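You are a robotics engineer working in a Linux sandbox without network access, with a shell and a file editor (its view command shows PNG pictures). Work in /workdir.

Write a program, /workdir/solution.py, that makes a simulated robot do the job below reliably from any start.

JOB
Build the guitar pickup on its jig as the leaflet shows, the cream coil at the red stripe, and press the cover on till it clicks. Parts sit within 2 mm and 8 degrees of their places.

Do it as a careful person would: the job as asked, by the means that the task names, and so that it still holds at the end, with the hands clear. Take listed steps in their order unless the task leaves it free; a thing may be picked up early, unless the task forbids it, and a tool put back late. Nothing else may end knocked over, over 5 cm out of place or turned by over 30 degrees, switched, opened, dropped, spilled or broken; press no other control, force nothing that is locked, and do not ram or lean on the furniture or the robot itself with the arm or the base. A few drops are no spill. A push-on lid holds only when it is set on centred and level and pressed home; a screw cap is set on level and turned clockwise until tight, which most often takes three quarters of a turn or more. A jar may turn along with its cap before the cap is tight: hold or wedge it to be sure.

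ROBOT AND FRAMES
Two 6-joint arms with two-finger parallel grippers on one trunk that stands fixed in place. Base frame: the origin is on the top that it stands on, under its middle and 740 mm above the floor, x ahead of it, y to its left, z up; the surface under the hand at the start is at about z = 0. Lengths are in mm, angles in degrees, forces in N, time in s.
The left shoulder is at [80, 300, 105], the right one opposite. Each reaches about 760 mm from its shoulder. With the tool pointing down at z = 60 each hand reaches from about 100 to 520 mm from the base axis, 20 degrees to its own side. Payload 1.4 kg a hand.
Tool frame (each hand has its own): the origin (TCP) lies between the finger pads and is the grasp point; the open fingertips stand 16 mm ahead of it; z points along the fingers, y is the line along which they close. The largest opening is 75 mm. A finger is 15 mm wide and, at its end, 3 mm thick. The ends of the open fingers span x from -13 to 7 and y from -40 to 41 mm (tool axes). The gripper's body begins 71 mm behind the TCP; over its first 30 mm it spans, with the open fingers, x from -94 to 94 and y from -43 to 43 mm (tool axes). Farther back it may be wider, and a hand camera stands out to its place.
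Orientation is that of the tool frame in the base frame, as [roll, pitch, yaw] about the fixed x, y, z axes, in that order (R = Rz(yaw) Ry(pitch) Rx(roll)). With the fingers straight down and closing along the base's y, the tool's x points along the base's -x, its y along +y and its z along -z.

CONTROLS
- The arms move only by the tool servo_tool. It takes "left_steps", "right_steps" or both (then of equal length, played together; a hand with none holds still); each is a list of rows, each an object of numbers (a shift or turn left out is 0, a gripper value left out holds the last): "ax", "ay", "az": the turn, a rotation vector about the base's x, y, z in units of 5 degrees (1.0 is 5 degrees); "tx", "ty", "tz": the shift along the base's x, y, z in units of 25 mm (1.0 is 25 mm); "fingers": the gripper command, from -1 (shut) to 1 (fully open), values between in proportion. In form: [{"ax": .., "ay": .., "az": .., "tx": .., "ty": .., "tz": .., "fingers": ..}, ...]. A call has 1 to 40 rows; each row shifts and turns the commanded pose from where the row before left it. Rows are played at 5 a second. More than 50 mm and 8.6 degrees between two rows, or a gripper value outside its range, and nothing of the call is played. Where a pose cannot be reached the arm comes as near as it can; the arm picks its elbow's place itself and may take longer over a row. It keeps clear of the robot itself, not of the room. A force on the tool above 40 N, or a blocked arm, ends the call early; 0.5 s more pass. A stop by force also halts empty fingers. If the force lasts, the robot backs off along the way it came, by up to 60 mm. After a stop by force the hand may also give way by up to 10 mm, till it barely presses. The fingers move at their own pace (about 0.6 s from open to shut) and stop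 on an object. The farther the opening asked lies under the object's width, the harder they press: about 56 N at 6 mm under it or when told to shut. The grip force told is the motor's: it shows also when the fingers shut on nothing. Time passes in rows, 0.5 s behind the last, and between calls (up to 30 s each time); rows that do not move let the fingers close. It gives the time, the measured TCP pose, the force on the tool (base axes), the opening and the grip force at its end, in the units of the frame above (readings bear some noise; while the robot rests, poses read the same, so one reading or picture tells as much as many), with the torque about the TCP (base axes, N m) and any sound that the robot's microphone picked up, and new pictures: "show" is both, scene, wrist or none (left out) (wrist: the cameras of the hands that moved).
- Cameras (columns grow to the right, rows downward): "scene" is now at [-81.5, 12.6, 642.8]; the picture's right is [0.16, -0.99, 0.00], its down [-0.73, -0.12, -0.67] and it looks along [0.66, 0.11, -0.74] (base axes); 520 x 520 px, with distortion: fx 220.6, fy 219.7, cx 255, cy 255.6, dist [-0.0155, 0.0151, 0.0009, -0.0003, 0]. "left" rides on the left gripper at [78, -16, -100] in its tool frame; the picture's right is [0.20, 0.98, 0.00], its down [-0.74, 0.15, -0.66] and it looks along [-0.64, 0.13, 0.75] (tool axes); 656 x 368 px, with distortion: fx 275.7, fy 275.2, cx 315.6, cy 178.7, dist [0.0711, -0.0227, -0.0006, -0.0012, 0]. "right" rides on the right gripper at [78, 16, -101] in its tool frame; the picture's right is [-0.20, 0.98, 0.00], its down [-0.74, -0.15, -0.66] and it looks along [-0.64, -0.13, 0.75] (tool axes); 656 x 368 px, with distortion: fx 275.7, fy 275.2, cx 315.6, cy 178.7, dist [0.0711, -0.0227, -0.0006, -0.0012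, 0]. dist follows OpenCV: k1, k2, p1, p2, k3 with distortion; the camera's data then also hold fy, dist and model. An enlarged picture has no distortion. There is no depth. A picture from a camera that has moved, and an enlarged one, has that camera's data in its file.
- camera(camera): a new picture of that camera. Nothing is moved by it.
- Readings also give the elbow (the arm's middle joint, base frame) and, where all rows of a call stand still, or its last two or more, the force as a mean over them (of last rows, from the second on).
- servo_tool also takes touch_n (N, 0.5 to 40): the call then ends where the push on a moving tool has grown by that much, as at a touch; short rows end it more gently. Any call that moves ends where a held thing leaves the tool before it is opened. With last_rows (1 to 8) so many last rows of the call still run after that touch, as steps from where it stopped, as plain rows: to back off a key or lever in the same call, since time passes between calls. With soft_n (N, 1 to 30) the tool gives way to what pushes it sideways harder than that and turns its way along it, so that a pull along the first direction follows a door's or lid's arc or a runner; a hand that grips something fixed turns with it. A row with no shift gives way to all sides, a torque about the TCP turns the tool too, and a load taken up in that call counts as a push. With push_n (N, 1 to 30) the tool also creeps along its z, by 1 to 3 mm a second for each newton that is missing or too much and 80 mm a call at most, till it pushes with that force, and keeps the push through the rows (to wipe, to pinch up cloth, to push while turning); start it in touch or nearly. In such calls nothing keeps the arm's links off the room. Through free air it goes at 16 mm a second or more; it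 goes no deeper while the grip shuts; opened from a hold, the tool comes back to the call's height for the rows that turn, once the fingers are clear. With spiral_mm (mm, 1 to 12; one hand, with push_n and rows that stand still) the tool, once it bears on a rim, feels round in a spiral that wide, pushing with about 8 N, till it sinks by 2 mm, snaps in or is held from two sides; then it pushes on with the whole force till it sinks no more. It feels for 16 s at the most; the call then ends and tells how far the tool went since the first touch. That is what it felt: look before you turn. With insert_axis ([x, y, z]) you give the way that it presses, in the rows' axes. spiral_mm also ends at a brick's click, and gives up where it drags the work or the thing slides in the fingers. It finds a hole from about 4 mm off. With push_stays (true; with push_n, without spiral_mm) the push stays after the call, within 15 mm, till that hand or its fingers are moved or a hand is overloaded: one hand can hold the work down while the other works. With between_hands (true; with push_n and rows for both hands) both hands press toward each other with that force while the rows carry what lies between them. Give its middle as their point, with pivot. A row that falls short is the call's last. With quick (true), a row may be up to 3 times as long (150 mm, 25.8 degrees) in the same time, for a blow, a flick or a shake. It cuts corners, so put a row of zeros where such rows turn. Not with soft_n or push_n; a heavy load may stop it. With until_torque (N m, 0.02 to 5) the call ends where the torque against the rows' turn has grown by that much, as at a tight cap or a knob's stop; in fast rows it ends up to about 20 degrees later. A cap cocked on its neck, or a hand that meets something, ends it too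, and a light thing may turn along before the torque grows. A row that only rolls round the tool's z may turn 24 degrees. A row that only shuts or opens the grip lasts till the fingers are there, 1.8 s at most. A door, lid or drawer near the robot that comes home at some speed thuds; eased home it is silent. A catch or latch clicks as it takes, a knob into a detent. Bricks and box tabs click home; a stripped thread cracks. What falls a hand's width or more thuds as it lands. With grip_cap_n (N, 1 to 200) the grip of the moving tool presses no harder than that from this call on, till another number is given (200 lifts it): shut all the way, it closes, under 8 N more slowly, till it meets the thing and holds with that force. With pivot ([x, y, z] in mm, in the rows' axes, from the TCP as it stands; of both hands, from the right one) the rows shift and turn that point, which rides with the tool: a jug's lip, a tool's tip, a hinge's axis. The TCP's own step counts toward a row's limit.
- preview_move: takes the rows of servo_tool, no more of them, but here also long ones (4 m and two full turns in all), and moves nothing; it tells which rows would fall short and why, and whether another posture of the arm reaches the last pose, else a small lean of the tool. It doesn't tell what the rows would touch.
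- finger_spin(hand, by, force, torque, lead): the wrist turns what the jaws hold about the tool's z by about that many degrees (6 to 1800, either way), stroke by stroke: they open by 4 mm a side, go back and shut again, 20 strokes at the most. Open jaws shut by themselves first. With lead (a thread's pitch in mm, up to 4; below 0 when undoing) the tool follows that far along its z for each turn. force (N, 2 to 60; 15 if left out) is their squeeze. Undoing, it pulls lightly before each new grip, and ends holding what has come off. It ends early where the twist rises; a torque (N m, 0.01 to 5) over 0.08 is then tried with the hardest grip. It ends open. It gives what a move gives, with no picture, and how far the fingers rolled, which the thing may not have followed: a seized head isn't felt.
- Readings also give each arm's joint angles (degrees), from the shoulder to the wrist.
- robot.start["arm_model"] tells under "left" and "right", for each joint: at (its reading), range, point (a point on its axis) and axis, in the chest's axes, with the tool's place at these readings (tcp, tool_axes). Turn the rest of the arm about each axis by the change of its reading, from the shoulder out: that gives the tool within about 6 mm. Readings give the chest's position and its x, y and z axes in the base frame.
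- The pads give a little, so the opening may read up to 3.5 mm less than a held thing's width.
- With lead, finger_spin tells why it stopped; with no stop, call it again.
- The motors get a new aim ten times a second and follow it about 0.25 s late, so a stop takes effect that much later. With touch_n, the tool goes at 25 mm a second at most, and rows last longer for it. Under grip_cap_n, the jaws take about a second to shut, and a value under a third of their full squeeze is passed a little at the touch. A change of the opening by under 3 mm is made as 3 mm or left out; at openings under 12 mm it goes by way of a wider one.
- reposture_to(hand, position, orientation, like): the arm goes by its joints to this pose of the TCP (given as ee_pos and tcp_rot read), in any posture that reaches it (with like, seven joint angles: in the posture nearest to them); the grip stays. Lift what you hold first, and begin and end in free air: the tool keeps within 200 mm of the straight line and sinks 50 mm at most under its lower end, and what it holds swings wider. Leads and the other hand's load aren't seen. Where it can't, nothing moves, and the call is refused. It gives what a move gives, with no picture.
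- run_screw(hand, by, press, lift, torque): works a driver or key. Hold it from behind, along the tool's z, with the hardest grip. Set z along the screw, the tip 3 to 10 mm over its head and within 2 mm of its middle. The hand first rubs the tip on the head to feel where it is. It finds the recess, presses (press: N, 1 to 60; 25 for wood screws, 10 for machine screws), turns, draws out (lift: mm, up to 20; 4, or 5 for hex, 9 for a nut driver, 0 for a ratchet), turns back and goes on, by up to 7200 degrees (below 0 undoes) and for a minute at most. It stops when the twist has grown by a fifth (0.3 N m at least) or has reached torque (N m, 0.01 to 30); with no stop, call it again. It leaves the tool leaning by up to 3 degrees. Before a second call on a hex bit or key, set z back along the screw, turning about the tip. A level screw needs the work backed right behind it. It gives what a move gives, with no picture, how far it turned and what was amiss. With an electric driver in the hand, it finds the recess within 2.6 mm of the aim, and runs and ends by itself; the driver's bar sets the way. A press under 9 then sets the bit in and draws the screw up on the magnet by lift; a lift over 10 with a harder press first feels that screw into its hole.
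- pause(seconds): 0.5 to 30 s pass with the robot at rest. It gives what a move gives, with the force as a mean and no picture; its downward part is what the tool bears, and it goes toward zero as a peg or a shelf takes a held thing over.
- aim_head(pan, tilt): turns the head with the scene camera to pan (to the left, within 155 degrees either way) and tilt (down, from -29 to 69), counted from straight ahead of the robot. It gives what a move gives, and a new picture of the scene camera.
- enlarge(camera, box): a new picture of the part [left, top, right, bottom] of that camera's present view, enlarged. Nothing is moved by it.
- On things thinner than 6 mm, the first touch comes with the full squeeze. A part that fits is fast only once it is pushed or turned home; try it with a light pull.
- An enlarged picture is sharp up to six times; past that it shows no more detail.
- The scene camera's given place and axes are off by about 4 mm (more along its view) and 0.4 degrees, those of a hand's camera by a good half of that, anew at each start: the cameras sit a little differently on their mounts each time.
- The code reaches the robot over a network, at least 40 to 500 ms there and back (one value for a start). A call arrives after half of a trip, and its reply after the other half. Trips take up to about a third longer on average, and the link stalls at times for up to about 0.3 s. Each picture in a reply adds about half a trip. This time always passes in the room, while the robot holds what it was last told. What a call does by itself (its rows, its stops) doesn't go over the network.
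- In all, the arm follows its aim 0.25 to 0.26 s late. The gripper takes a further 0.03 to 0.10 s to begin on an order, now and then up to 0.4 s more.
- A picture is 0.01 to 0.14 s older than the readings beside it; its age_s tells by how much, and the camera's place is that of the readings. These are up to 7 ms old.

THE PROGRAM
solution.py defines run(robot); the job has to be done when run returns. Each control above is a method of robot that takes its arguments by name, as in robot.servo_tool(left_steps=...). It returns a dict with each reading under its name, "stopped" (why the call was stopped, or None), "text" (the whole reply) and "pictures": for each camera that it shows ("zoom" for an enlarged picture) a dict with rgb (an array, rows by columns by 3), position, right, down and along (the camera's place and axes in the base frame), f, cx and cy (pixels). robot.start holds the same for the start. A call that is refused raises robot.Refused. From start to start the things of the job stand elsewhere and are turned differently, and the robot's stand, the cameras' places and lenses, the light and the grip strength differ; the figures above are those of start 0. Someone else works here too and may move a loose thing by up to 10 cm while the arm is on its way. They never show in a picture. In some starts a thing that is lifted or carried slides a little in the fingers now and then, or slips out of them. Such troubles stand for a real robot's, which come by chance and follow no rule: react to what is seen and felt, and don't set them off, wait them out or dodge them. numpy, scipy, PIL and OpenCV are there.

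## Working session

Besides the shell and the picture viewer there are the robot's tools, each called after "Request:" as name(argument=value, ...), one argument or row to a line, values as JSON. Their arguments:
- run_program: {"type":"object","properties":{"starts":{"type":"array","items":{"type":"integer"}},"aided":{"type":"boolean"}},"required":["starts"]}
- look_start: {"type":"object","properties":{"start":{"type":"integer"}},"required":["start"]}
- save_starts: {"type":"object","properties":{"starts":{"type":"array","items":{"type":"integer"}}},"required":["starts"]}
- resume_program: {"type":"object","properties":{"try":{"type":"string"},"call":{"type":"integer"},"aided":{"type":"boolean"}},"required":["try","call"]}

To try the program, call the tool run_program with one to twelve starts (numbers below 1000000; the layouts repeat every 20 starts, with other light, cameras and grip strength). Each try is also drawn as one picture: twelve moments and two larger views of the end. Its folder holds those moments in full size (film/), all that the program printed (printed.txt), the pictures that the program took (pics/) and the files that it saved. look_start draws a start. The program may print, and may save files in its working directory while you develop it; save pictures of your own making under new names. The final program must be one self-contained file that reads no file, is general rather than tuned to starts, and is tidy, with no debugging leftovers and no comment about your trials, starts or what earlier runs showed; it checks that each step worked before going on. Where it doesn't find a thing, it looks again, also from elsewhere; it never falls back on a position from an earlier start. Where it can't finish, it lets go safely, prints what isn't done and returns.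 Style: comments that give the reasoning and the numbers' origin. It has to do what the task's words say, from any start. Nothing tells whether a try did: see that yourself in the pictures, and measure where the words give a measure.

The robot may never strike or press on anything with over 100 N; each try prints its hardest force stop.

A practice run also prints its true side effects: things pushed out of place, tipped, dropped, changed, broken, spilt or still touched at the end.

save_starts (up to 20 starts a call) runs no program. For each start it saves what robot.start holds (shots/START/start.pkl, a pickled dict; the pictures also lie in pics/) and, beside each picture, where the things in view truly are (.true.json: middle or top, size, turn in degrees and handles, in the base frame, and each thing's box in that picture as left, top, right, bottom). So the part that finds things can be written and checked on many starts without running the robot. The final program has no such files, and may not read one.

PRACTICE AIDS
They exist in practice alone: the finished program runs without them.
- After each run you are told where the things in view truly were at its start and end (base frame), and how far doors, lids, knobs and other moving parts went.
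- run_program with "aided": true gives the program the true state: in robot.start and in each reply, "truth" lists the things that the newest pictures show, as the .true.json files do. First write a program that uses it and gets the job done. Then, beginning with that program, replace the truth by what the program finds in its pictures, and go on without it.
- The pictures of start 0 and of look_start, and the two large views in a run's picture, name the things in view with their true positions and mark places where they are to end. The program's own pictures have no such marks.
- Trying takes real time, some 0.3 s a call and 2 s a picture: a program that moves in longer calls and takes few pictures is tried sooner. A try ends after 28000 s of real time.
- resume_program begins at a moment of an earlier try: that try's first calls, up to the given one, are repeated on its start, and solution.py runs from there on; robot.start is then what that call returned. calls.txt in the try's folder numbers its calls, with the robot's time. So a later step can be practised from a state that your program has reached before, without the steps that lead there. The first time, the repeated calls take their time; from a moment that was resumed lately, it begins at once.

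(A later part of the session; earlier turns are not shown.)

```bash
cd /workdir; cat dev/src/c_view.py dev/src/d_arm.py
```

```text
# ---------------------------------------------------------------- pictures

class View(Body):
    """A picture without distortion. Its pose is the camera's: x right, y down, z ahead."""

    def __init__(self, picture):
        self.f, self.c = picture["f"], np.array([picture["cx"], picture["cy"]], float)
        rgb = np.ascontiguousarray(picture["rgb"], np.uint8)
        if picture.get("dist") is not None:
            K = np.array([[self.f, 0, self.c[0]], [0, picture["fy"], self.c[1]], [0, 0, 1]])
            square = K.copy()
            square[1, 1] = self.f
            maps = cv2.initUndistortRectifyMap(K, np.asarray(picture["dist"], float), None, square,
                                               rgb.shape[1::-1], cv2.CV_32FC1)
            rgb = cv2.remap(rgb, *maps, cv2.INTER_CUBIC, borderMode=cv2.BORDER_REPLICATE)
        self.rgb = rgb
        self.size = np.array(rgb.shape[1::-1])
        self.foreign = np.zeros(rgb.shape[:2], np.uint8)   # pixels known to show no part
        self.image = cv2.GaussianBlur(rgb.astype(np.float32), (0, 0), 0.7)
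        axes = np.array([picture["right"], picture["down"], picture["along"]], float).T
        self.told = pose(Rotation.from_matrix(axes).as_matrix(), picture["position"])
        super().__init__(self.told)

    def pixel(self, X):
        Y = carry(inv(self.T), X)
        return self.c + self.f * Y[..., :2] / np.maximum(Y[..., 2:], 1.0)

    def ray(self, uv):
        d = (np.asarray(uv, float) - self.c) / self.f
        return np.concatenate([d, np.ones_like(d[..., :1])], -1) @ self.T[:3, :3].T

    def on_level(self, uv, z):
        d = self.ray(uv)
        return self.T[:3, 3] + d * ((z - self.T[2, 3]) / d[..., 2])[..., None]

    def holds(self, uv, border=3):
        return np.all((uv >= border) & (uv < self.size - border), axis=-1)

    def sees(self, X, border=3):
        return self.holds(self.pixel(X), border) & ((X - self.p) @ self.T[:3, 2] > 30)

    def scale(self, X):
        """Pixels to the millimetre at that place."""
        return self.f / max(1.0, (X - self.T[:3, 3]) @ self.T[:3, 2])

    def shows(self, body):
        """Whether any of the body may lie in the picture."""
        depth = (body.p - self.p) @ self.T[:3, 2]
        r = 1.5 * body.shape.radius
        return depth > -r and (depth < r or self.holds(self.pixel(body.p), -r * self.f / (depth - r / 2)))

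    def box(self, X, least):
        """A box of the picture's own shape round these points, at least that wide."""
        uv = np.array([[0, 0], self.size]) if X is None else self.pixel(X).clip(0, self.size)
        share = min(1.0, max(least / self.size[0], *((np.ptp(uv, axis=0) + 8) / self.size)))
        corner = ((uv.min(0) + uv.max(0) - share * self.size) / 2).clip(0, (1 - share) * self.size)
        return [int(v) for v in np.r_[corner, corner + share * self.size]]

    def colours(self, uv, image=None):
        uv = np.asarray(uv, np.float32)
        flat = uv.reshape(-1, 2)
        pad = np.zeros((-len(flat) % 512, 2), np.float32)
        out = cv2.remap(self.image if image is None else image, np.r_[flat, pad].reshape(-1, 512, 2), None,
                        cv2.INTER_LINEAR, borderMode=cv2.BORDER_REPLICATE)
        return out.reshape(len(flat) + len(pad), -1)[:len(flat)].reshape(uv.shape[:-1] + (-1,))

    def cover(self, bodies, shrink=1):
        """Which pixels these bodies take up."""
        mask = np.zeros(np.round(self.size[::-1] / shrink).astype(int), np.uint8)
        for body in bodies:
            for _, _, corners in body.shape.solids:
                uv = ((self.pixel(carry(body.T, corners)) + 0.5) / shrink - 0.5).clip(-9999, 9999)
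                cv2.fillConvexPoly(mask, cv2.convexHull(np.round(uv).astype(np.int32)), 1)
        return mask

    def maps(self, shrink, blind=()):
        """Twelve maps from 0 to 1: how clearly an edge crosses each of eight directions, and the four
        colours. Where the blind bodies hide the view they tell nothing either way."""
        small = cv2.resize(self.image, None, fx=1 / shrink, fy=1 / shrink, interpolation=cv2.INTER_AREA)
        light = cv2.GaussianBlur(small, (0, 0), 1.5).mean(2) + DARK
        gx, gy = (cv2.Sobel(small, cv2.CV_32F, k, 1 - k) / 8 for k in (1, 0))
        xx, xy, yy = (cv2.GaussianBlur((a * b).mean(2), (0, 0), 0.6) / light ** 2
                      for a, b in ((gx, gx), (gx, gy), (gy, gy)))
        out = []
        for a in np.arange(8) * np.pi / 8:
            across = float(np.cos(2 * a)) * (xx - yy) + float(2 * np.sin(2 * a)) * xy
            out.append(np.maximum(across, 0) / (xx + yy + CLEAR_EDGE ** 2))
        out = np.array(out + colour_shares(small), np.float32)
        out[:, cv2.dilate(self.cover(blind, shrink), np.ones((3, 3))) > 0] = UNSEEN
        return out


def tints(rgb):
    """(redness, yellowness): log ratios of red to green and of green to blue, which shadows leave alone."""
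    c = np.log(rgb + 4.0)
    return c[..., 0] - c[..., 1], c[..., 1] - c[..., 2]


def colour_shares(rgb):
    """Grey has the tints (0.08, 0.07), wood (0.3, 0.45), the mats (-0.45, 0.3), the stripe (1.1, 0.15);
    the cameras' casts shift them by 0.06."""
    a, b = tints(rgb)
    green, red = soft(-a, 0.08, 0.25), soft(a - b, 0.3, 0.55)
    wood = soft(b, 0.2, 0.33) * (1 - green) * (1 - red)
    return [1 - wood - green - red, wood, green, red]


UNSEEN = 0.4         # a map's value where it sees nothing: between a miss and a match
DARK = 30.0          # grey levels added to the brightness that contrast is divided by: shadows are grainy
FAINT_EDGE = 0.008   # contrast per pixel that the grain alone seldom reaches
CLEAR_EDGE = 0.025   # contrast per pixel from which an edge counts in full


def seen_rows(view, body, screens=(), most=500, border=3):
    """The rows of the body's edge points that the view can show; screens are (body, margin) of what
    may stand in the way."""
    shape, T, E = body.shape, body.T, body.shape.edges
    eye = carry(inv(T), view.p)
    ray = unit(eye - E[:, :3])
    a, b = (ray * E[:, 6:9]).sum(1), (ray * E[:, 9:12]).sum(1)
    rows = np.flatnonzero(np.where(E[:, 13] > 0, a * b < 0, np.maximum(a, b) > 0.1))
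    X = carry(T, E[rows, :3])
    rows = rows[view.sees(X, border)]
    if len(rows) > most:
        rows = rows[np.linspace(0, len(rows) - 1, most).astype(int)]
    rows = rows[~shape.hides(eye, E[rows, :3], -0.08)]
    X = carry(T, E[rows, :3])
    keep = ~hidden(view, X, [screen for screen in screens if screen[0] is not body])
    return rows[keep]


def hidden(view, X, screens):
    out = np.zeros(len(X), bool)
    for body, margin in screens if len(X) else ():
        back = inv(body.T)
        out |= body.shape.hides(carry(back, view.p), carry(back, X), margin)
    return out


def projected(view, body, rows):
    """Pixels of these edge points, and their edges' normals in the picture."""
    T, E = body.T, body.shape.edges[rows]
    X = carry(T, E[:, :3])
    uv = view.pixel(X)
    return uv, unit(view.pixel(X + 0.2 * E[:, 3:6] @ T[:3, :3].T) - uv)[:, ::-1] * [1, -1]


def seen_edges(view, body, screens=(), most=500):
    rows = seen_rows(view, body, screens, most)
    return rows, *projected(view, body, rows)


def edges_near(view, uv, normal, reach):
    """The three best edges within reach pixels along each normal: (distances, clearness 0 to 1)."""
    s = np.arange(-np.ceil(reach) - 2, np.ceil(reach) + 2.1)
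    side = normal[:, ::-1] * [1, -1]
    P = uv[:, None, None] + s[None, :, None, None] * normal[:, None, None] \
        + np.array([-1.3, 0, 1.3])[None, None, :, None] * side[:, None, None]
    line = view.colours(P).mean(2)
    slope = norm(line[:, 2:] - line[:, :-2]) / (2 * 3 ** 0.5)
    lo, mid, hi = slope[:, :-2], slope[:, 1:-1], slope[:, 2:]
    contrast = mid / (line[:, 2:-2].mean(2) + DARK)
    clear = np.where((mid >= lo) & (mid > hi) & (contrast > FAINT_EDGE),
                     contrast ** 2 / (contrast ** 2 + CLEAR_EDGE ** 2), 0)
    where = s[2:-2] + 0.5 * (lo - hi) / np.minimum(lo - 2 * mid + hi, -1e-6)
    best = np.argsort(-clear * np.exp(-0.5 * (s[2:-2] / reach) ** 2), axis=1)[:, :3]
    return np.take_along_axis(where, best, 1), np.take_along_axis(clear, best, 1)


def seen_patches(view, body, screens, border=3):
    P = body.shape.patches
    X = carry(body.T, P[:, :3])
    keep = view.sees(X, border)
    keep[keep] = ~hidden(view, X[keep], [(body, -0.08)] + [screen for screen in screens if screen[0] is not body])
    return X[keep], P[keep, 3].astype(int)


def template(view, bodies, screens, most=150, border=3):
    """What the bodies should look like: (points, the map that each should be high in, weights)."""
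    parts = [(np.zeros((0, 3)), np.zeros(0, int), np.zeros(0))]
    for body in bodies:
        rows = seen_rows(view, body, screens, most, border)
        normal = projected(view, body, rows)[1]
        way = np.round(np.arctan2(normal[:, 1], normal[:, 0]) / (np.pi / 8)).astype(int) % 8
        parts.append((carry(body.T, body.shape.edges[rows, :3]), way, body.shape.edges[rows, 12]))
        X, colour = seen_patches(view, body, screens, border)
        parts.append((X, colour, np.ones(len(X))))
    return [np.concatenate(part) for part in zip(*parts)]


def shift_scores(maps, uv, which, weight, reach, shrink):
    """How well (0 to 1) a template fits the maps at each shift up to reach pixels."""
    r = int(np.ceil(reach / shrink))
    total = np.zeros((2 * r + 1, 2 * r + 1), np.float32)
    for k, (u, v), w in zip(which, np.round((uv + 0.5) / shrink - 0.5).astype(int), weight.tolist()):
        patch = maps[k, max(v - r, 0):max(v + r + 1, 0), max(u - r, 0):max(u + r + 1, 0)]
        total[max(r - v, 0):, max(r - u, 0):][:patch.shape[0], :patch.shape[1]] += w * (patch - UNSEEN)
    return UNSEEN + total / max(weight.sum(), 1e-6)


def peaks(scores, most, least=0.0):
    """(score, column, row) of the highest local maxima."""
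    v, u = np.nonzero((scores >= cv2.dilate(scores, np.ones((5, 5)))) & (scores > least))
    return [(float(scores[v[k], u[k]]), u[k], v[k]) for k in np.argsort(-scores[v, u])[:most]]


def spread(shift, tilt, yaw=None, height=None):
    """Covariance of a nudge from its standard deviations."""
    return np.diag(np.square([shift, shift, shift if height is None else height,
                              tilt, tilt, tilt if yaw is None else yaw])).astype(float)


class Fit:
    """Fits the poses of the free bodies to the pictures' edges by Gauss-Newton, and moves them there.

    free gives each body's covariance about the pose that it has in priors, or else has now; it may
    hold a view's carrier. sights are (view, body, screens), and reaches the search widths in pixels,
    one for each round. share and count then tell, for each body, what part of its visible edge the
    pictures confirm and how much is visible; cov has the free bodies' new covariances."""

    def __init__(self, free, sights, reaches=(6, 4, 2.5, 2), priors=None):
        self.share, self.count, self.cov = defaultdict(float), defaultdict(float), dict(free)
        self.slot = {body: slice(6 * k, 6 * k + 6) for k, body in enumerate(free)}
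        priors = {body: body.T for body in free} | (priors or {})
        stiff = block_diag(*(np.linalg.inv(cov) for cov in free.values()))
        for k, reach in enumerate(reaches):
            if k % 3 == 0:
                seen = [seen_rows(*sight) for sight in sights]
            terms = [self._terms(view, body, rows, reach) for (view, body, _), rows in zip(sights, seen)]
            slope, where, clear, weight, shared = (np.concatenate(part) for part in zip(*terms))
            if not len(slope):
                return
            first = np.flatnonzero(shared)
            away = np.concatenate([offset(body.T, priors[body]) for body in free])
            d = np.zeros(len(away))
            for width in (0.7 * reach, 0.5 * reach, 0.35 * reach, 0.35 * reach):
                miss = where - (slope @ d)[:, None]
                liking = clear / (1 + (miss / max(width, 0.6)) ** 2) ** 2
                pick = liking.argmax(1)[:, None]
                miss, liking = (np.take_along_axis(x, pick, 1)[:, 0] for x in (miss, liking))
                w = weight * liking / max(1.2, width) ** 2
                # The points of one straight edge share an error, which more points do not average out.
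                A = np.c_[slope, miss]
                sums = np.add.reduceat(A * w[:, None], first)
                N = (A.T * w) @ A - (sums.T / (np.add.reduceat(w, first) + shared[first] ** -2)) @ sums
                H = N[:-1, :-1] + stiff
                d += np.linalg.solve(H, N[:-1, -1] - stiff @ (away + d))
            for body, slot in self.slot.items():
                body.T = nudged(body.T, d[slot])
        cov = np.linalg.inv(H)
        self.cov = {body: cov[slot, slot] for body, slot in self.slot.items()}
        for (_, body, _), (slope, where, clear, weight, _) in zip(sights, terms):
            hit = np.minimum(1, 2 * clear) * np.exp(-0.5 * ((where - (slope @ d)[:, None]) / 0.8) ** 2)
            self.share[body] += weight @ hit.max(1)
            self.count[body] += weight.sum()
        for body, count in self.count.items():
            self.share[body] /= max(count, 1.0)

    def _terms(self, view, body, rows, reach):
        """Per edge point: how the nudges move it across its edge, the edges near it, its weight and,
        at each edge's first point, the edge's own error in pixels (0.08 mm, more for a vague edge)."""
        slope, E = np.zeros((len(rows), 6 * len(self.slot))), body.shape.edges[rows]
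        if not len(rows):
            return slope, np.zeros((0, 3)), np.zeros((0, 3)), np.zeros(0), np.zeros(0)
        uv, normal = projected(view, body, rows)
        X = carry(body.T, E[:, :3])
        Y = carry(inv(view.T), X)
        g = np.c_[normal, -(normal * Y[:, :2]).sum(1) / Y[:, 2]] * (view.f / Y[:, 2:]) @ view.T[:3, :3].T
        for mover, sign in ((body, 1), (view, -1), (view.carrier, -1)):
            if mover in self.slot:
                slope[:, self.slot[mover]] = sign * np.c_[g, np.radians(cross(X - mover.p, g))]
        shared = np.hypot(0.2, 0.08 / E[:, 12].clip(0.25, 1) * view.f / Y[:, 2]) * (np.diff(E[:, 14], prepend=-1) != 0)
        return slope, *edges_near(view, uv, normal, reach), E[:, 12], shared


def guesses(view, mover, cov, bodies, screens):
    """Poses of the mover, within cov of the present one, at which the bodies roughly fit the picture.

    A crowd of poses improves by differential evolution, on finer and finer maps."""
    prior, sign, root = mover.T, 1 if mover in bodies else -1, np.linalg.cholesky(cov)
    # What rides with the camera stays in place in the picture, and so is masked there.
    blind = [body for body, _ in screens if view.carrier is body.carrier is not None and body not in bodies]
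    screens = [screen for screen in screens if screen[0] not in blind]
    rng = np.random.default_rng(0)
    crowd = np.zeros((1, 6))

    def pixels(Z, X):
        d, back = sign * Z @ root.T, view.T[:3, :3].T
        R = back @ Rotation.from_rotvec(d[:, 3:], degrees=True).as_matrix()
        shift = ((d[:, :3] + prior[:3, 3] - view.p) @ back.T) if sign > 0 else \
            (R @ d[:, :3, None])[..., 0] + back @ (prior[:3, 3] - view.p)
        Y = R.astype(np.float32) @ (X - prior[:3, 3]).T.astype(np.float32) + shift[..., None].astype(np.float32)
        return Y[:, :2] * (view.f / np.maximum(Y[:, 2:], 10)) + view.c[:, None].astype(np.float32)

    X = template(view, bodies, screens, 20)[0]
    reach = 2.5 * np.median(pixels(rng.normal(0, 1.3, (40, 6)), X).std(0).max(0)) if len(X) > 5 else 0
    if reach < 5:
        return [prior]
    X, which, weight = template(view, bodies, screens, 150, -0.6 * min(reach, 60))
    some = rng.permutation(len(X))[:400]
    X, which, weight = X[some], which[some], (weight[some] / weight[some].sum()).astype(np.float32)
    for shrink in [k for k in (8, 4) if k < reach / 3] + [2]:
        maps = np.pad(view.maps(shrink, blind), ((0, 0), (1, 1), (1, 1)), constant_values=UNSEEN)

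        def score(Z):
            u, v = ((pixels(Z, X) + 0.5) / shrink + 1).astype(np.int32).transpose(1, 0, 2)
            found = maps[which, v.clip(0, maps.shape[1] - 1), u.clip(0, maps.shape[2] - 1)]
            return found @ weight - 0.002 * np.square(Z).sum(1)

        crowd = np.r_[crowd[:70], rng.normal(0, 1, (1200, 6)) * rng.uniform(0.5, 1.6, (1200, 1))]
        value = score(crowd)
        order = np.argsort(-value)[:120]
        crowd, value = crowd[order], value[order]
        for _ in range(10):
            a, b, c = rng.integers(len(crowd), size=(3, len(crowd)))
            leaders = crowd[np.argsort(-value)[a // 4]]
            step = rng.uniform(0.2, 0.8, (len(crowd), 1))
            new = crowd + step * (crowd[b] - crowd[c] + (leaders - crowd) * (a % 2)[:, None])
            new_value = score(new)
            crowd, value = np.where((new_value > value)[:, None], new, crowd), np.maximum(new_value, value)
    order = np.argsort(-value)[:40]
    uv, out = pixels(crowd[order], X), []
    for k in range(len(order)):
        if value[order[k]] > value.max() - 0.05 and all(np.abs(uv[k] - uv[j]).mean() > 3 for j in out):
            out.append(k)
    return [nudged(prior, root @ crowd[order[k]]) for k in out[:3]]


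def agreement(view, bodies, screens, fit):
    """How much (0 to 1) of the fitted bodies' edges and colours the picture confirms."""
    hits, count = sum(fit.share[b] * fit.count[b] for b in bodies), sum(fit.count[b] for b in bodies)
    for body in bodies:
        X, colour = seen_patches(view, body, screens)
        if len(X):
            hits += np.array(colour_shares(view.colours(view.pixel(X))))[colour - GREY, np.arange(len(X))].sum()
            count += len(X)
    return hits / max(count, 10)


def seek(view, mover, cov, bodies, screens, others=None):
    """Like Fit for one view, but from as far off as cov allows.

    The mover is the camera, its carrier or the one body; others are further free bodies."""
    priors, sights = {mover: mover.T}, [(view, body, screens) for body in bodies]
    starts, tried = guesses(view, mover, cov, bodies, screens), []
    for mover.T in starts if len(starts) > 1 else ():
        fit = Fit({mover: cov}, sights, (9, 6, 4, 2.5), priors)
        tried.append((agreement(view, bodies, screens, fit), mover.T))
    mover.T = max(tried, key=lambda t: t[0])[1] if tried else starts[0]
    return Fit({mover: cov} | (others or {}), sights, (4, 2.5, 2) if tried else (8, 5, 3.5, 2.5, 2, 2), priors)
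# ---------------------------------------------------------------- an arm

JOINTS = [0, 1, 3, 4, 5, 6]   # the readings' third joint is a dummy
BASE, SHOULDER, ELBOW, PITCH, YAW, ROLL = range(6)
OPEN = 75.0


def tool_down(yaw=0.0, lean=0.0):
    """Fingers down, closing along the base's y turned by yaw; a lean above 0 lowers the camera."""
    return turn([0, 0, 180 + yaw]) @ turn([180, 0, 0]) @ turn([0, -lean, 0])


class Arm(Body):
    """One arm, driven joint by joint. T is the tool's true pose, as well as it is known.

    The true joint angles differ from the read ones by bias, which the hand's camera keeps up to date."""

    def __init__(self, robot, hand):
        super().__init__(np.eye(4))
        self.robot, self.hand = robot, hand
        model, chest = robot.start["arm_model"][hand], np.array(robot.start["chest position"]).round()
        self.axes = unit(np.array(model["axis"])[JOINTS])
        self.points = np.array(model["point"])[JOINTS] + chest
        self.zero, self.limits = np.array(model["at"])[JOINTS], np.array(model["range"])[JOINTS]
        self.home = pose(Rotation.from_matrix(np.array(model["tool_axes"]).T).as_matrix(), model["tcp"] + chest)
        self.bias, self.doubt = np.zeros(6), np.eye(6) * 1.5 ** 2
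        # The friction bands in degrees: [for a push, for a pulse][going up in angle, going down][joint].
        self.band = np.tile([[[0.7, 1.4, 0.9, 0.7, 0.7, 0.7]], [[0.8, 1.8, 1.0, 0.8, 0.8, 0.75]]], (1, 2, 1))
        self.fingers = [Body(np.eye(4), shape, self) for shape in FINGERS]
        self.palm = Body(np.eye(4), PALM, self)
        self.held, self.taken, self.pictures = None, None, 0
        self.q = np.array(robot.start[hand + "_joint angles"])[JOINTS]
        self.note(robot.start)
        self.aim = self.q.copy()
        self.lens = View(robot.start["pictures"][hand])
        self.told_mount = inv(self.chain(self.q)[0]) @ self.lens.told
        self.mount = self.told_mount

    def chain(self, q):
        """The tool's pose at these joint angles, and its nudge per degree of each joint."""
        T, axes, points = np.eye(4), [], []
        for axis, point, by in zip(self.axes, self.points, q - self.zero):
            axes.append(T[:3, :3] @ axis)
            points.append(carry(T, point))
            R = turn(axis * by)
            T = T @ pose(R, point - R @ point)
        T = T @ self.home
        return T, np.r_[np.radians(cross(np.array(axes), T[:3, 3] - points)).T, np.transpose(axes)]

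    def solve(self, T, q):
        """The joint angles near q that give pose T, or None."""
        for _ in range(25):
            now, J = self.chain(q)
            step = np.linalg.lstsq(J, offset(T, now), rcond=1e-5)[0]
            q = q + step * min(1.0, 25 / max(np.abs(step).max(), 1e-9))
            if np.abs(step).max() < 2e-3:
                return q if norm(offset(T, now)) < 0.1 else None
        return None

    def posture(self, T, margin=3.0):
        """True joint angles for pose T with the elbow up and that margin to all limits, or None."""
        out = T[:2, 3] - self.points[BASE, :2]
        q = np.array([np.degrees(np.arctan2(out[1], out[0])) * self.axes[BASE, 2], 20, 90, 60, 90, 0])
        now, J = self.chain(q)
        q[5] = np.clip(offset(T, now)[3:] @ J[3:, 5], -150, 150)
        q = self.solve(T, q)
        if q is None or np.minimum(q - self.bias - self.limits[:, 0], self.limits[:, 1] - q + self.bias).min() < margin:
            return None
        return q

    def note(self, reply):
        """Takes a reply's readings. The pose is read finer than the joint angles, so they come from it."""
        h, before = self.hand, self.q
        R = Rotation.from_euler("xyz", reply[h + "_tcp_rot"], degrees=True).as_matrix()
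        self.q = np.array(reply[h + "_joint angles"])[JOINTS]
        self.read(pose(R, reply[h + "_ee_pos"]))
        self.opening, self.squeeze = reply[h + "_grip_width"], reply[h + "_finger_force"]
        for side, finger in zip(SIGNS, self.fingers):
            finger.link = at(y=side * max(self.opening, 0) / 2)
        # The bias drifts with the posture; the readings are good to 0.06 degrees; the base's gears have play.
        gone = np.abs(self.q - before)
        self.doubt += np.eye(6) * (min(0.012 * gone.max(), 0.6) ** 2 + 0.05 ** 2)
        self.doubt[BASE, BASE] += (0.3 * (gone[BASE] > 0.15) + min(0.012 * gone[BASE], 0.6)) ** 2
        return reply

    def read(self, T):
        q = self.solve(T, self.q)
        self.q = self.q if q is None else q
        self.T, self.J = self.chain(self.q + self.bias)

    def play(self, aims, opening=None, **options):
        """One row for each of these joint aims, or more where a row would be too long."""
        rows, ends, todo = [], [self.aim], list(aims)[::-1]
        while todo:
            d = offset(self.chain(todo[-1])[0], self.chain(ends[-1])[0])
            if norm(d[:3]) > 49 or norm(d[3:]) > 8.5:
                todo.append((todo[-1] + ends[-1]) / 2)
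            else:
                ends.append(np.array(todo.pop()))
                rows.append(dict(zip(("tx", "ty", "tz", "ax", "ay", "az"), d / np.repeat([25, 5], 3))))
        if opening is not None:
            rows[0]["fingers"] = 2 * opening / OPEN - 1
        for k in range(0, len(rows), 40):
            reply = self.note(self.robot.servo_tool(**{self.hand + "_steps": rows[k:k + 40]}, **options))
            self.aim = ends[min(k + 40, len(rows))]
            if reply["stopped"]:
                log('STOPPED', reply['text'])  #D
                self.resync()
                break
        return reply

    def steps(self, a, b, shift=35.0, spin=7.5):
        """Joint aims from a to b, about that many mm and degrees apart at the most."""
        d = self.chain((a + b) / 2)[1] @ (b - a)
        n = int(max(1, np.ceil(max(norm(d[:3]) / shift, norm(d[3:]) / spin, np.abs(b - a).max() / 11))))
        return [a + (b - a) * k / n for k in range(1, n + 1)]

    def resync(self):
        """A stopped call leaves the motors' aim unknown; an absolute move to the present pose sets it."""
        T = self.chain(self.q)[0]
        self.aim = self.q.copy()
        self.note(self.robot.reposture_to(
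            hand=self.hand, position=T[:3, 3].tolist(), like=np.insert(self.q, 2, 0).tolist(),
            orientation=Rotation.from_matrix(T[:3, :3]).as_euler("xyz", degrees=True).tolist()))

    def lead(self, way, brief=False):
        """How far the aim has to lead each joint, the way that it is to go, before friction lets go."""
        return np.sign(way) * self.band[np.broadcast_to(brief, 6).astype(int), (way < 0).astype(int), range(6)]

    def follow(self, path, opening=None):
        """Goes through these true joint angles, with the aim leading by most of the friction."""
        aims, before = [], self.q
        for q in path:
            q = q - self.bias
            way = np.where(np.abs(q - before) > 0.3, q - before, 0)
            aims += [step + 0.8 * self.lead(way) for step in self.steps(before, q)]
            before = q
        return self.play(aims + [aims[-1], before], opening)

    def nudge(self, dq, pace=0.8, learn=True, together=False):
        """Moves the joints by dq, pace degrees a row. A joint follows a brief pulse by half of what exceeds
        its friction band and a longer push by all of it; the bands are learned from what nudges achieve."""
        q, brief = self.q, np.abs(dq) < 0.55
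        if together:
            brief[:] = brief.all()
        # A joint that is to stay keeps its aim, or it would creep on under its load.
        start, lead = np.where(dq, q, self.aim), self.lead(dq, brief)
        end = start + dq + (dq != 0) * (self.band[0, 0] - self.band[0, 1]) / 2
        n = 0 if brief.all() else int(np.ceil(np.abs(dq).max() / pace))
        aims = [start + ~brief * (lead + dq * min(1, k / n)) for k in range(1, n + 2) if n]
        if dq[brief].any():
            aims.append(np.where(brief, start + lead + 2 * dq, end))
        reply = self.play(aims + [end])
        short = (dq - (self.q - q)) * np.sign(dq) * np.where(brief, 2, 1)
        for j in np.flatnonzero(dq) if learn else ():
            k = int(brief[j]), int(dq[j] < 0), j
            self.band[k] = np.clip(self.band[k] + np.clip(0.4 * short[j], -0.25, 0.25), 0.2, 3.0 if j == SHOULDER else 2.0)
        log('   nudge', dq, 'got', self.q - q, reply['stopped'] or '')  #D
        return reply

    def grip(self, opening, **options):
        return self.play([self.aim] * 3, opening, **options)

    def trust(self, cov):
        """Takes over the pose T that a picture has corrected, with its covariance."""
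        q = self.solve(self.T, self.q + self.bias)
        if q is not None:
            back = np.linalg.inv(self.J)
            self.bias, self.doubt = q - self.q, 2 * back @ cov @ back.T
        self.T, self.J = self.chain(self.q + self.bias)

    def rise(self, q, link=np.eye(4)):
        """Joint steps that lift a point of the hand by 1 mm. The shoulder does it alone where its arc
        is steep, for the other joints then stay stuck and the path is known; else the wrist helps."""
        T, J = self.chain(q)
        J = J[:3] + np.radians(cross(J[3:].T, carry(T, link[:3, 3]) - T[:3, 3])).T
        out = unit((T[:3, 3] - self.points[BASE]) * [1, 1, 0])
        slope = out @ J[:, SHOULDER] / J[2, SHOULDER]
        v = np.zeros(6)
        v[[SHOULDER, PITCH]] = np.linalg.solve([out @ J[:, [SHOULDER, PITCH]], J[2, [SHOULDER, PITCH]]],
                                               [slope if abs(slope) < 0.33 else 0, 1])
        return np.where(np.abs(v) < 1e-6, 0, v)

    def picture(self, points=None, least=110):
        """An enlarged picture round these points; all of the view without any."""
        self.lens.T = self.T @ self.mount
        view = View(self.robot.enlarge(camera=self.hand, box=self.lens.box(points, least))["pictures"]["zoom"])
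        # Where the camera is told to sit on the hand is averaged, for each reading is noisy by 0.3 mm.
        self.pictures += 1
        told = inv(self.chain(self.q)[0]) @ view.told
        self.told_mount = nudged(self.told_mount, offset(told, self.told_mount) / min(self.pictures + 1, 25))
        self.read(view.told @ inv(self.told_mount))
        view.carrier, view.link = self, self.mount
        return view

    def calibrate(self):
        """Finds how the camera sits on the hand (off by 2.5 mm, 0.25 degrees) from the open fingers."""
        view = self.picture(carry(self.T, np.r_[rect(30, 96, -12, x=-9), rect(14, 90, TIP + 4)]))
        fit = seek(view, view, spread(2.5, 0.25), self.fingers, ())
        self.mount = view.link
        log('mount', self.hand, offset(self.mount, self.told_mount), [round(fit.share[f], 2) for f in self.fingers])  #D
        return min(fit.share[finger] for finger in self.fingers) > 0.4
```

```bash
cd /workdir; cat dev/src/e_things.py dev/src/f_plan.py
```

```text
# ---------------------------------------------------------------- kinds of things

HALF_TURNS = [at(), at(yaw=180)]
FLIP = pose(turn([180, 0, 0]))
ANY_SIDE_UP = HALF_TURNS + [T @ FLIP for T in HALF_TURNS]
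UPRIGHT, SIDEWAYS, OVERTURNED = [(0, 0, 0)], [(90, 0, 0), (-90, 0, 0)], [(180, 0, 0)]
PROPPED = [(17, 0, 0), (-17, 0, 0), (0, 17, 0), (0, -17, 0)]   # with one side or end on a board's edge


def rests(faces, step=6, span=180):
    """The orientations of a thing that is tipped by one of these turns and then faces any way."""
    return [turn(yaw * EZ) @ turn(face) for face in faces for yaw in range(0, span, step)]


class Kind:
    """What is the same for all things of a kind.

    rests are the orientations that it is looked for in, and alike the turns that leave it looking the
    same. box is the part that the fingers may take (sizes, and the height of its top), grips are the
    axes that they may close along with a cost for each, and depths how far down they go, the best first."""

    def __init__(self, shape, rests, alike=(np.eye(4),), box=None, grips=(), depths=()):
        self.shape, self.rests, self.alike, self.grips, self.depths = shape, rests, alike, grips, depths
        if box:
            self.half = np.array(box[:3]) / 2
            self.middle = (box[3] - self.half[2]) * EZ


def bar(length, width, height, depths):
    return Kind(Shape(1.0).block(length, width, -height / 2, height / 2), rests(UPRIGHT + SIDEWAYS[:1] + PROPPED[2:]),
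                ANY_SIDE_UP, (length, width, height, height / 2), ((1, 0), (0, 3), (2, 0.5)), depths)


JIG, COIL_BOARD, POLE_BOARD = (Kind(shape, rests(UPRIGHT, 6, 360))
                               for shape in (jig_shape(), coil_board_shape(), pole_board_shape()))
BASEPLATE = Kind(baseplate_shape(), rests(UPRIGHT + PROPPED + OVERTURNED), HALF_TURNS,
                 (68, 36, 6.8, 1.9), ((1, 0), (0, 4)), (9, 6.5, 4.5))
MAGNET = bar(58, 12.3, 5.85, (4.3, 3.2))
SPACER = bar(56, 4, 5.85, (3.2, 2.6))
BOBBIN = Kind(bobbin_shape(), rests(UPRIGHT + PROPPED + SIDEWAYS[:1]), ANY_SIDE_UP,
              (66.7, 17.3, 11.04, 5.52), ((0, 0), (1, 0.5), (2, 0.5)), (10.3, 8, 5))
COVER = Kind(cover_shape(), rests(UPRIGHT + PROPPED + SIDEWAYS + OVERTURNED), HALF_TURNS,
             (71, 39, 19.54, 9.77), ((1, 0), (2, 0.5), (0, 6)), (10, 6.5, 4))
POLE = Kind(pole_shape(), [np.eye(3)] + rests(SIDEWAYS[:1], 12) + rests([(27, 0, 0)], 30, 360),
            [at(yaw=yaw) @ T for yaw in range(0, 360, 15) for T in (at(), FLIP)],
            (4.76, 4.76, 18, 9), ((1, 0), (2, 2)), (6, 8, 4.2))


class Thing(Body):
    """A thing on the table. cov is how well its pose is known; a steady one serves as a landmark."""

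    def __init__(self, kind, T, colour=None, steady=False):
        super().__init__(T, kind.shape)
        self.kind, self.colour, self.steady = kind, colour, steady
        self.cov = spread(2.5, 0.7, 3, 0.4)


class Seat:
    """Where a part belongs: at link on its parent.

    The part waits hover mm over its seat, clear of its neighbours, till its way down is true within
    play mm at the height aim, where it first has to fit. drops are the heights over the seat at
    which it may be let go, each with a cost."""

    def __init__(self, name, kind, colour, parent, link, hover=0, aim=0, play=0, drops=((0, 0),)):
        self.name, self.kind, self.colour, self.parent, self.link = name, kind, colour, parent, link
        self.hover, self.aim, self.play, self.drops, self.part = hover, aim, play, drops, None

    @property
    def T(self):
        return self.parent.part.T @ self.link

    def goals(self):
        return [(raised(self.T, drop), cost) for drop, cost in self.drops]


def leaflet(jig):
    """The seats in the leaflet's order. Each play is about half of what the lead-ins catch."""
    root = Seat("jig", JIG, None, None, at())
    root.part = jig
    # The plate rests on the jig's block; its legs meet the block 9.6 mm above that, its ears the pins at 5.7.
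    plate = Seat("baseplate", BASEPLATE, None, root, at(z=33.2), 13, 5.5, 0.65)
    # The bars pass the brass pins (10.75 mm high) and are caught by studs (2.1 mm high).
    seats = [plate, Seat("magnet", MAGNET, None, plate, at(z=2.93), 13, 1.5, 0.6)]
    # Only the studs' side of a spacer's slot (12.25 to 16.85) has a lead-in, so the aim leans that way.
    seats += [Seat("spacer", SPACER, None, plate, at(y=14.25 * k, z=2.93), 13, 1.7, 0.45) for k in SIGNS]
    # The pins' points stand 4.9 mm over the bars that the coils lie on. The way down bends toward the
    # robot, so the near coil goes first.
    coils = {colour: Seat(colour + " coil", BOBBIN, colour, plate, at(y=y, z=11.4), 14, 4, 0.5)
             for colour, y in (("cream", -9), ("black", 9))}
    seats += coils.values()
    # A pole stands on the plate, 16.9 mm under the mouth of its hole; once it is in, it slides down.
    for metal, coil in (("silver", "cream"), ("gold", "black")):
        seats += [Seat(metal + " pole", POLE, metal, coils[coil], at(x=x, z=-2.4), 21, 16.0, 0.38,
                       ((12, 0), (13.7, 1.5))) for x in HOLES]
    # The cover's rim comes to lie on the coils; its foot passes them from 18.7 mm up, the plate's rim from 3.7.
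    return seats + [Seat("cover", COVER, None, plate, at(z=8.8), 23, 17, 0.45)]
# ---------------------------------------------------------------- choosing a grip

def finger_points(side):
    """Points round one finger, closer together toward its tip."""
    out = []
    for back in (0, 2, 4.5, 7, 10, 14, 19, 27, 36, 60, 87):
        width, thick = 11 + 0.92 * min(back, 36.5), np.interp(back, (0, 27.3, 36.5, 87), (3.2, 8.15, 11.7, 28))
        for x in FINGER_EDGE - np.linspace(0, width, int(width / (2.2 + back / 12)) + 2):
            out += [(x, side * y, TIP - back) for y in (0.4, thick)]
    return np.array(out)


FINGER_POINTS = [finger_points(side) for side in SIGNS]
# The gripper's body as the manual gives it, the wrist behind it, and the camera's box on either side.
BULK = np.array([(x, y, -71.0) for x in np.linspace(-94, 8, 9) for y in np.linspace(-48, 48, 9)]
                + [(x, y, z) for x in (-94, -44, 8) for y in (-48, 0, 48) for z in (-101, -160, -240)]
                + [(x, y, z) for x in (62, 78, 94) for y in np.linspace(-30, 30, 6) for z in (-85, -115)])
TIPS = at(z=TIP)


def hand_points(opening):
    """Points on the hand, and how much room each needs beyond the fingertips' own: errors of 1.5 degrees
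    grow with the distance from the tips, and the bulk's points lie far apart."""
    X = np.concatenate([P + side * opening / 2 * EY for side, P in zip(SIGNS, FINGER_POINTS)] + [BULK])
    need = 0.026 * norm(X * [1, 0, 1] - TIP * EZ)
    need[-len(BULK):] += 4
    return X, need


def clearance(X, bodies):
    """Distance of points from the table and the bodies."""
    gap = X[:, 2].copy()
    for body in bodies:
        near = np.flatnonzero(norm(X - body.p) < body.shape.radius + 12)
        if len(near):
            gap[near] = np.minimum(gap[near], body.shape.gap(carry(inv(body.T), X[near])))
    return gap


def pose_cost(arm, T, opening, bodies):
    """What it costs to come down to this pose of the tool, or None where that can't be done."""
    X, need = hand_points(opening)
    if (clearance(carry(T, X), bodies) - need).min() < 0:
        return None
    q = arm.posture(T)
    if q is None or q[ELBOW] < 14:
        return None
    # The way in is checked from 1.5 mm up, so that the surface under the tips doesn't count as tight.
    v = arm.rise(q, TIPS)
    room = min((clearance(carry(arm.chain(q + h * v)[0], X), bodies) - need).min() for h in (1.5, 8, 18))
    if room < 0.5:
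        return None
    to_limits = np.minimum(q - arm.limits[:, 0], arm.limits[:, 1] - q)
    # A stretched arm has the most friction, and the wrist has to follow the shoulder near the base.
    return (2 * max(0, 1.9 - room) + 0.25 * np.maximum(0, 12 - to_limits).sum()
            + 0.05 * max(0, 50 - q[ELBOW]) + 0.004 * abs(q[ROLL]))


class Grip:
    """A way to take a part: the tool's pose on it (link), its width there, and the opening on the way."""

    def __init__(self, link, width, opening, cost):
        self.link, self.width, self.opening, self.cost = link, width, opening, cost
        self.arm = None

    def settled(self, part, link):
        """The part's pose in the tool, once the closing pads have centred it and turned it to lie flat."""
        R, middle = link[:3, :3], carry(link, part.kind.middle)
        if part.kind is POLE:
            R = turn(np.degrees(cross(R[:, 2], unit(R[:, 2] * [1, 0, 1])))) @ R
        elif self.width < 60:   # a coil's round ends leave it as it is
            R = turn(np.degrees(cross(R @ self.link[:3, 1], EY))) @ R
        return pose(R, middle * [1, 0, 1] - R @ part.kind.middle)


LEANS = (0, 8, -8, 16, -16, 24, -24, 30, -30, 35, -35, 40)


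def grips_of(part):
    """The ways to take the part as it lies, the handiest first."""
    kind, out = part.kind, []
    R = part.T[:3, :3]
    frames = [R]
    if kind is POLE:
        across = unit(cross(R[:, 2], EZ)) if abs(R[2, 2]) < 0.999 else EY
        R = np.c_[cross(across, R[:, 2]), across, R[:, 2]]
        frames = [R @ turn(yaw * EZ) for yaw in range(0, 180, 15)] if abs(R[2, 2]) > 0.7 else [R]
    middle = carry(part.T, kind.middle)
    for R, (axis, axis_cost), side in itertools.product(frames, kind.grips, SIGNS):
        top = int(np.abs(R[2]).argmax())
        if axis == top or abs(R[2, axis]) > 0.55:
            continue
        up, y = R[:, top] * np.sign(R[2, top]), side * R[:, axis]
        x = cross(y, -up)
        width, height, length = 2 * kind.half[[axis, top, 3 - axis - top]]
        depths = [d for d in kind.depths if d < height + 5 * (kind is BASEPLATE)]
        # Along a part that is short the tips may stand off its middle a little, along a long one more.
        shifts = (0, 3, -3) if length < 17.5 else (0, 3, -3, 6, -6) if length < 30 else (0, 10, -10)
        best = -2 if length < 5 else 0   # a standing pole shows best from near the fingers' straight edge
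        for lean, (k, depth), shift, spare in itertools.product(LEANS, enumerate(depths), shifts, (3.5, 2)):
            tool = np.c_[x, y, -up] @ turn([0, -lean, 0])
            # With a lean, one corner of the tip is the lowest: that goes to the depth, nearer the middle.
            corner = FINGER_EDGE * np.clip(lean / 16, -1, 1)
            low = middle + up * (height / 2 - depth) + x * (shift + 0.5 * corner + best * (not shift))
            p = low - tool @ [corner, 0, TIP] + up * (FINGER_EDGE - abs(corner)) * abs(np.sin(np.radians(lean)))
            cost = axis_cost + abs(lean) / 16 + 0.7 * k + abs(shift) / 3 + (3.5 - spare) / 2
            out.append(Grip(inv(part.T) @ pose(tool, p), width, min(OPEN, width + 2 * spare), cost))
    return sorted(out, key=lambda grip: grip.cost)


def best_place(arm, kind, link, width, goals, bodies, enough=0.3):
    """(cost, goal, the goal's like pose) of the best way to set down a part that the tool holds at link."""
    best = None
    for goal, extra in goals:
        if best and best[0] <= extra + enough:
            break
        for alike in kind.alike:
            T = goal @ alike @ link
            if T[2, 2] < -0.45:
                cost = pose_cost(arm, T, width + 3, bodies)
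                if cost is not None:
                    cost += extra + angle(T[:3, 2], -EZ) / 30
                    if best is None or cost < best[0]:
                        best = cost, goal, alike
    return best


def plan(arms, part, goals, bodies):
    """The best grip with which some arm takes the part and sets it down at one of the goals, or None.

    goals are (pose, cost), the cheapest first."""
    best, least, good = None, np.inf, 0
    others = [body for body in bodies if body is not part]
    arms = [arm for arm in arms if norm((part.p - arm.points[BASE])[:2]) < 620]
    for grip in grips_of(part):
        if grip.cost > least or good >= 10:
            break
        if not any((goal @ alike @ grip.link)[2, 2] < -0.45 for goal, _ in goals for alike in part.kind.alike[:4]):
            continue
        for arm in arms:
            cost = pose_cost(arm, part.T @ grip.link, grip.opening, others + [part])
            if cost is not None and grip.cost + cost < least:
                place = best_place(arm, part.kind, grip.link, grip.width, goals, others)
                if place:
                    good += 1
                    if grip.cost + cost + place[0] < least:
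                        best, least, grip.arm = grip, grip.cost + cost + place[0], arm
    return best
```

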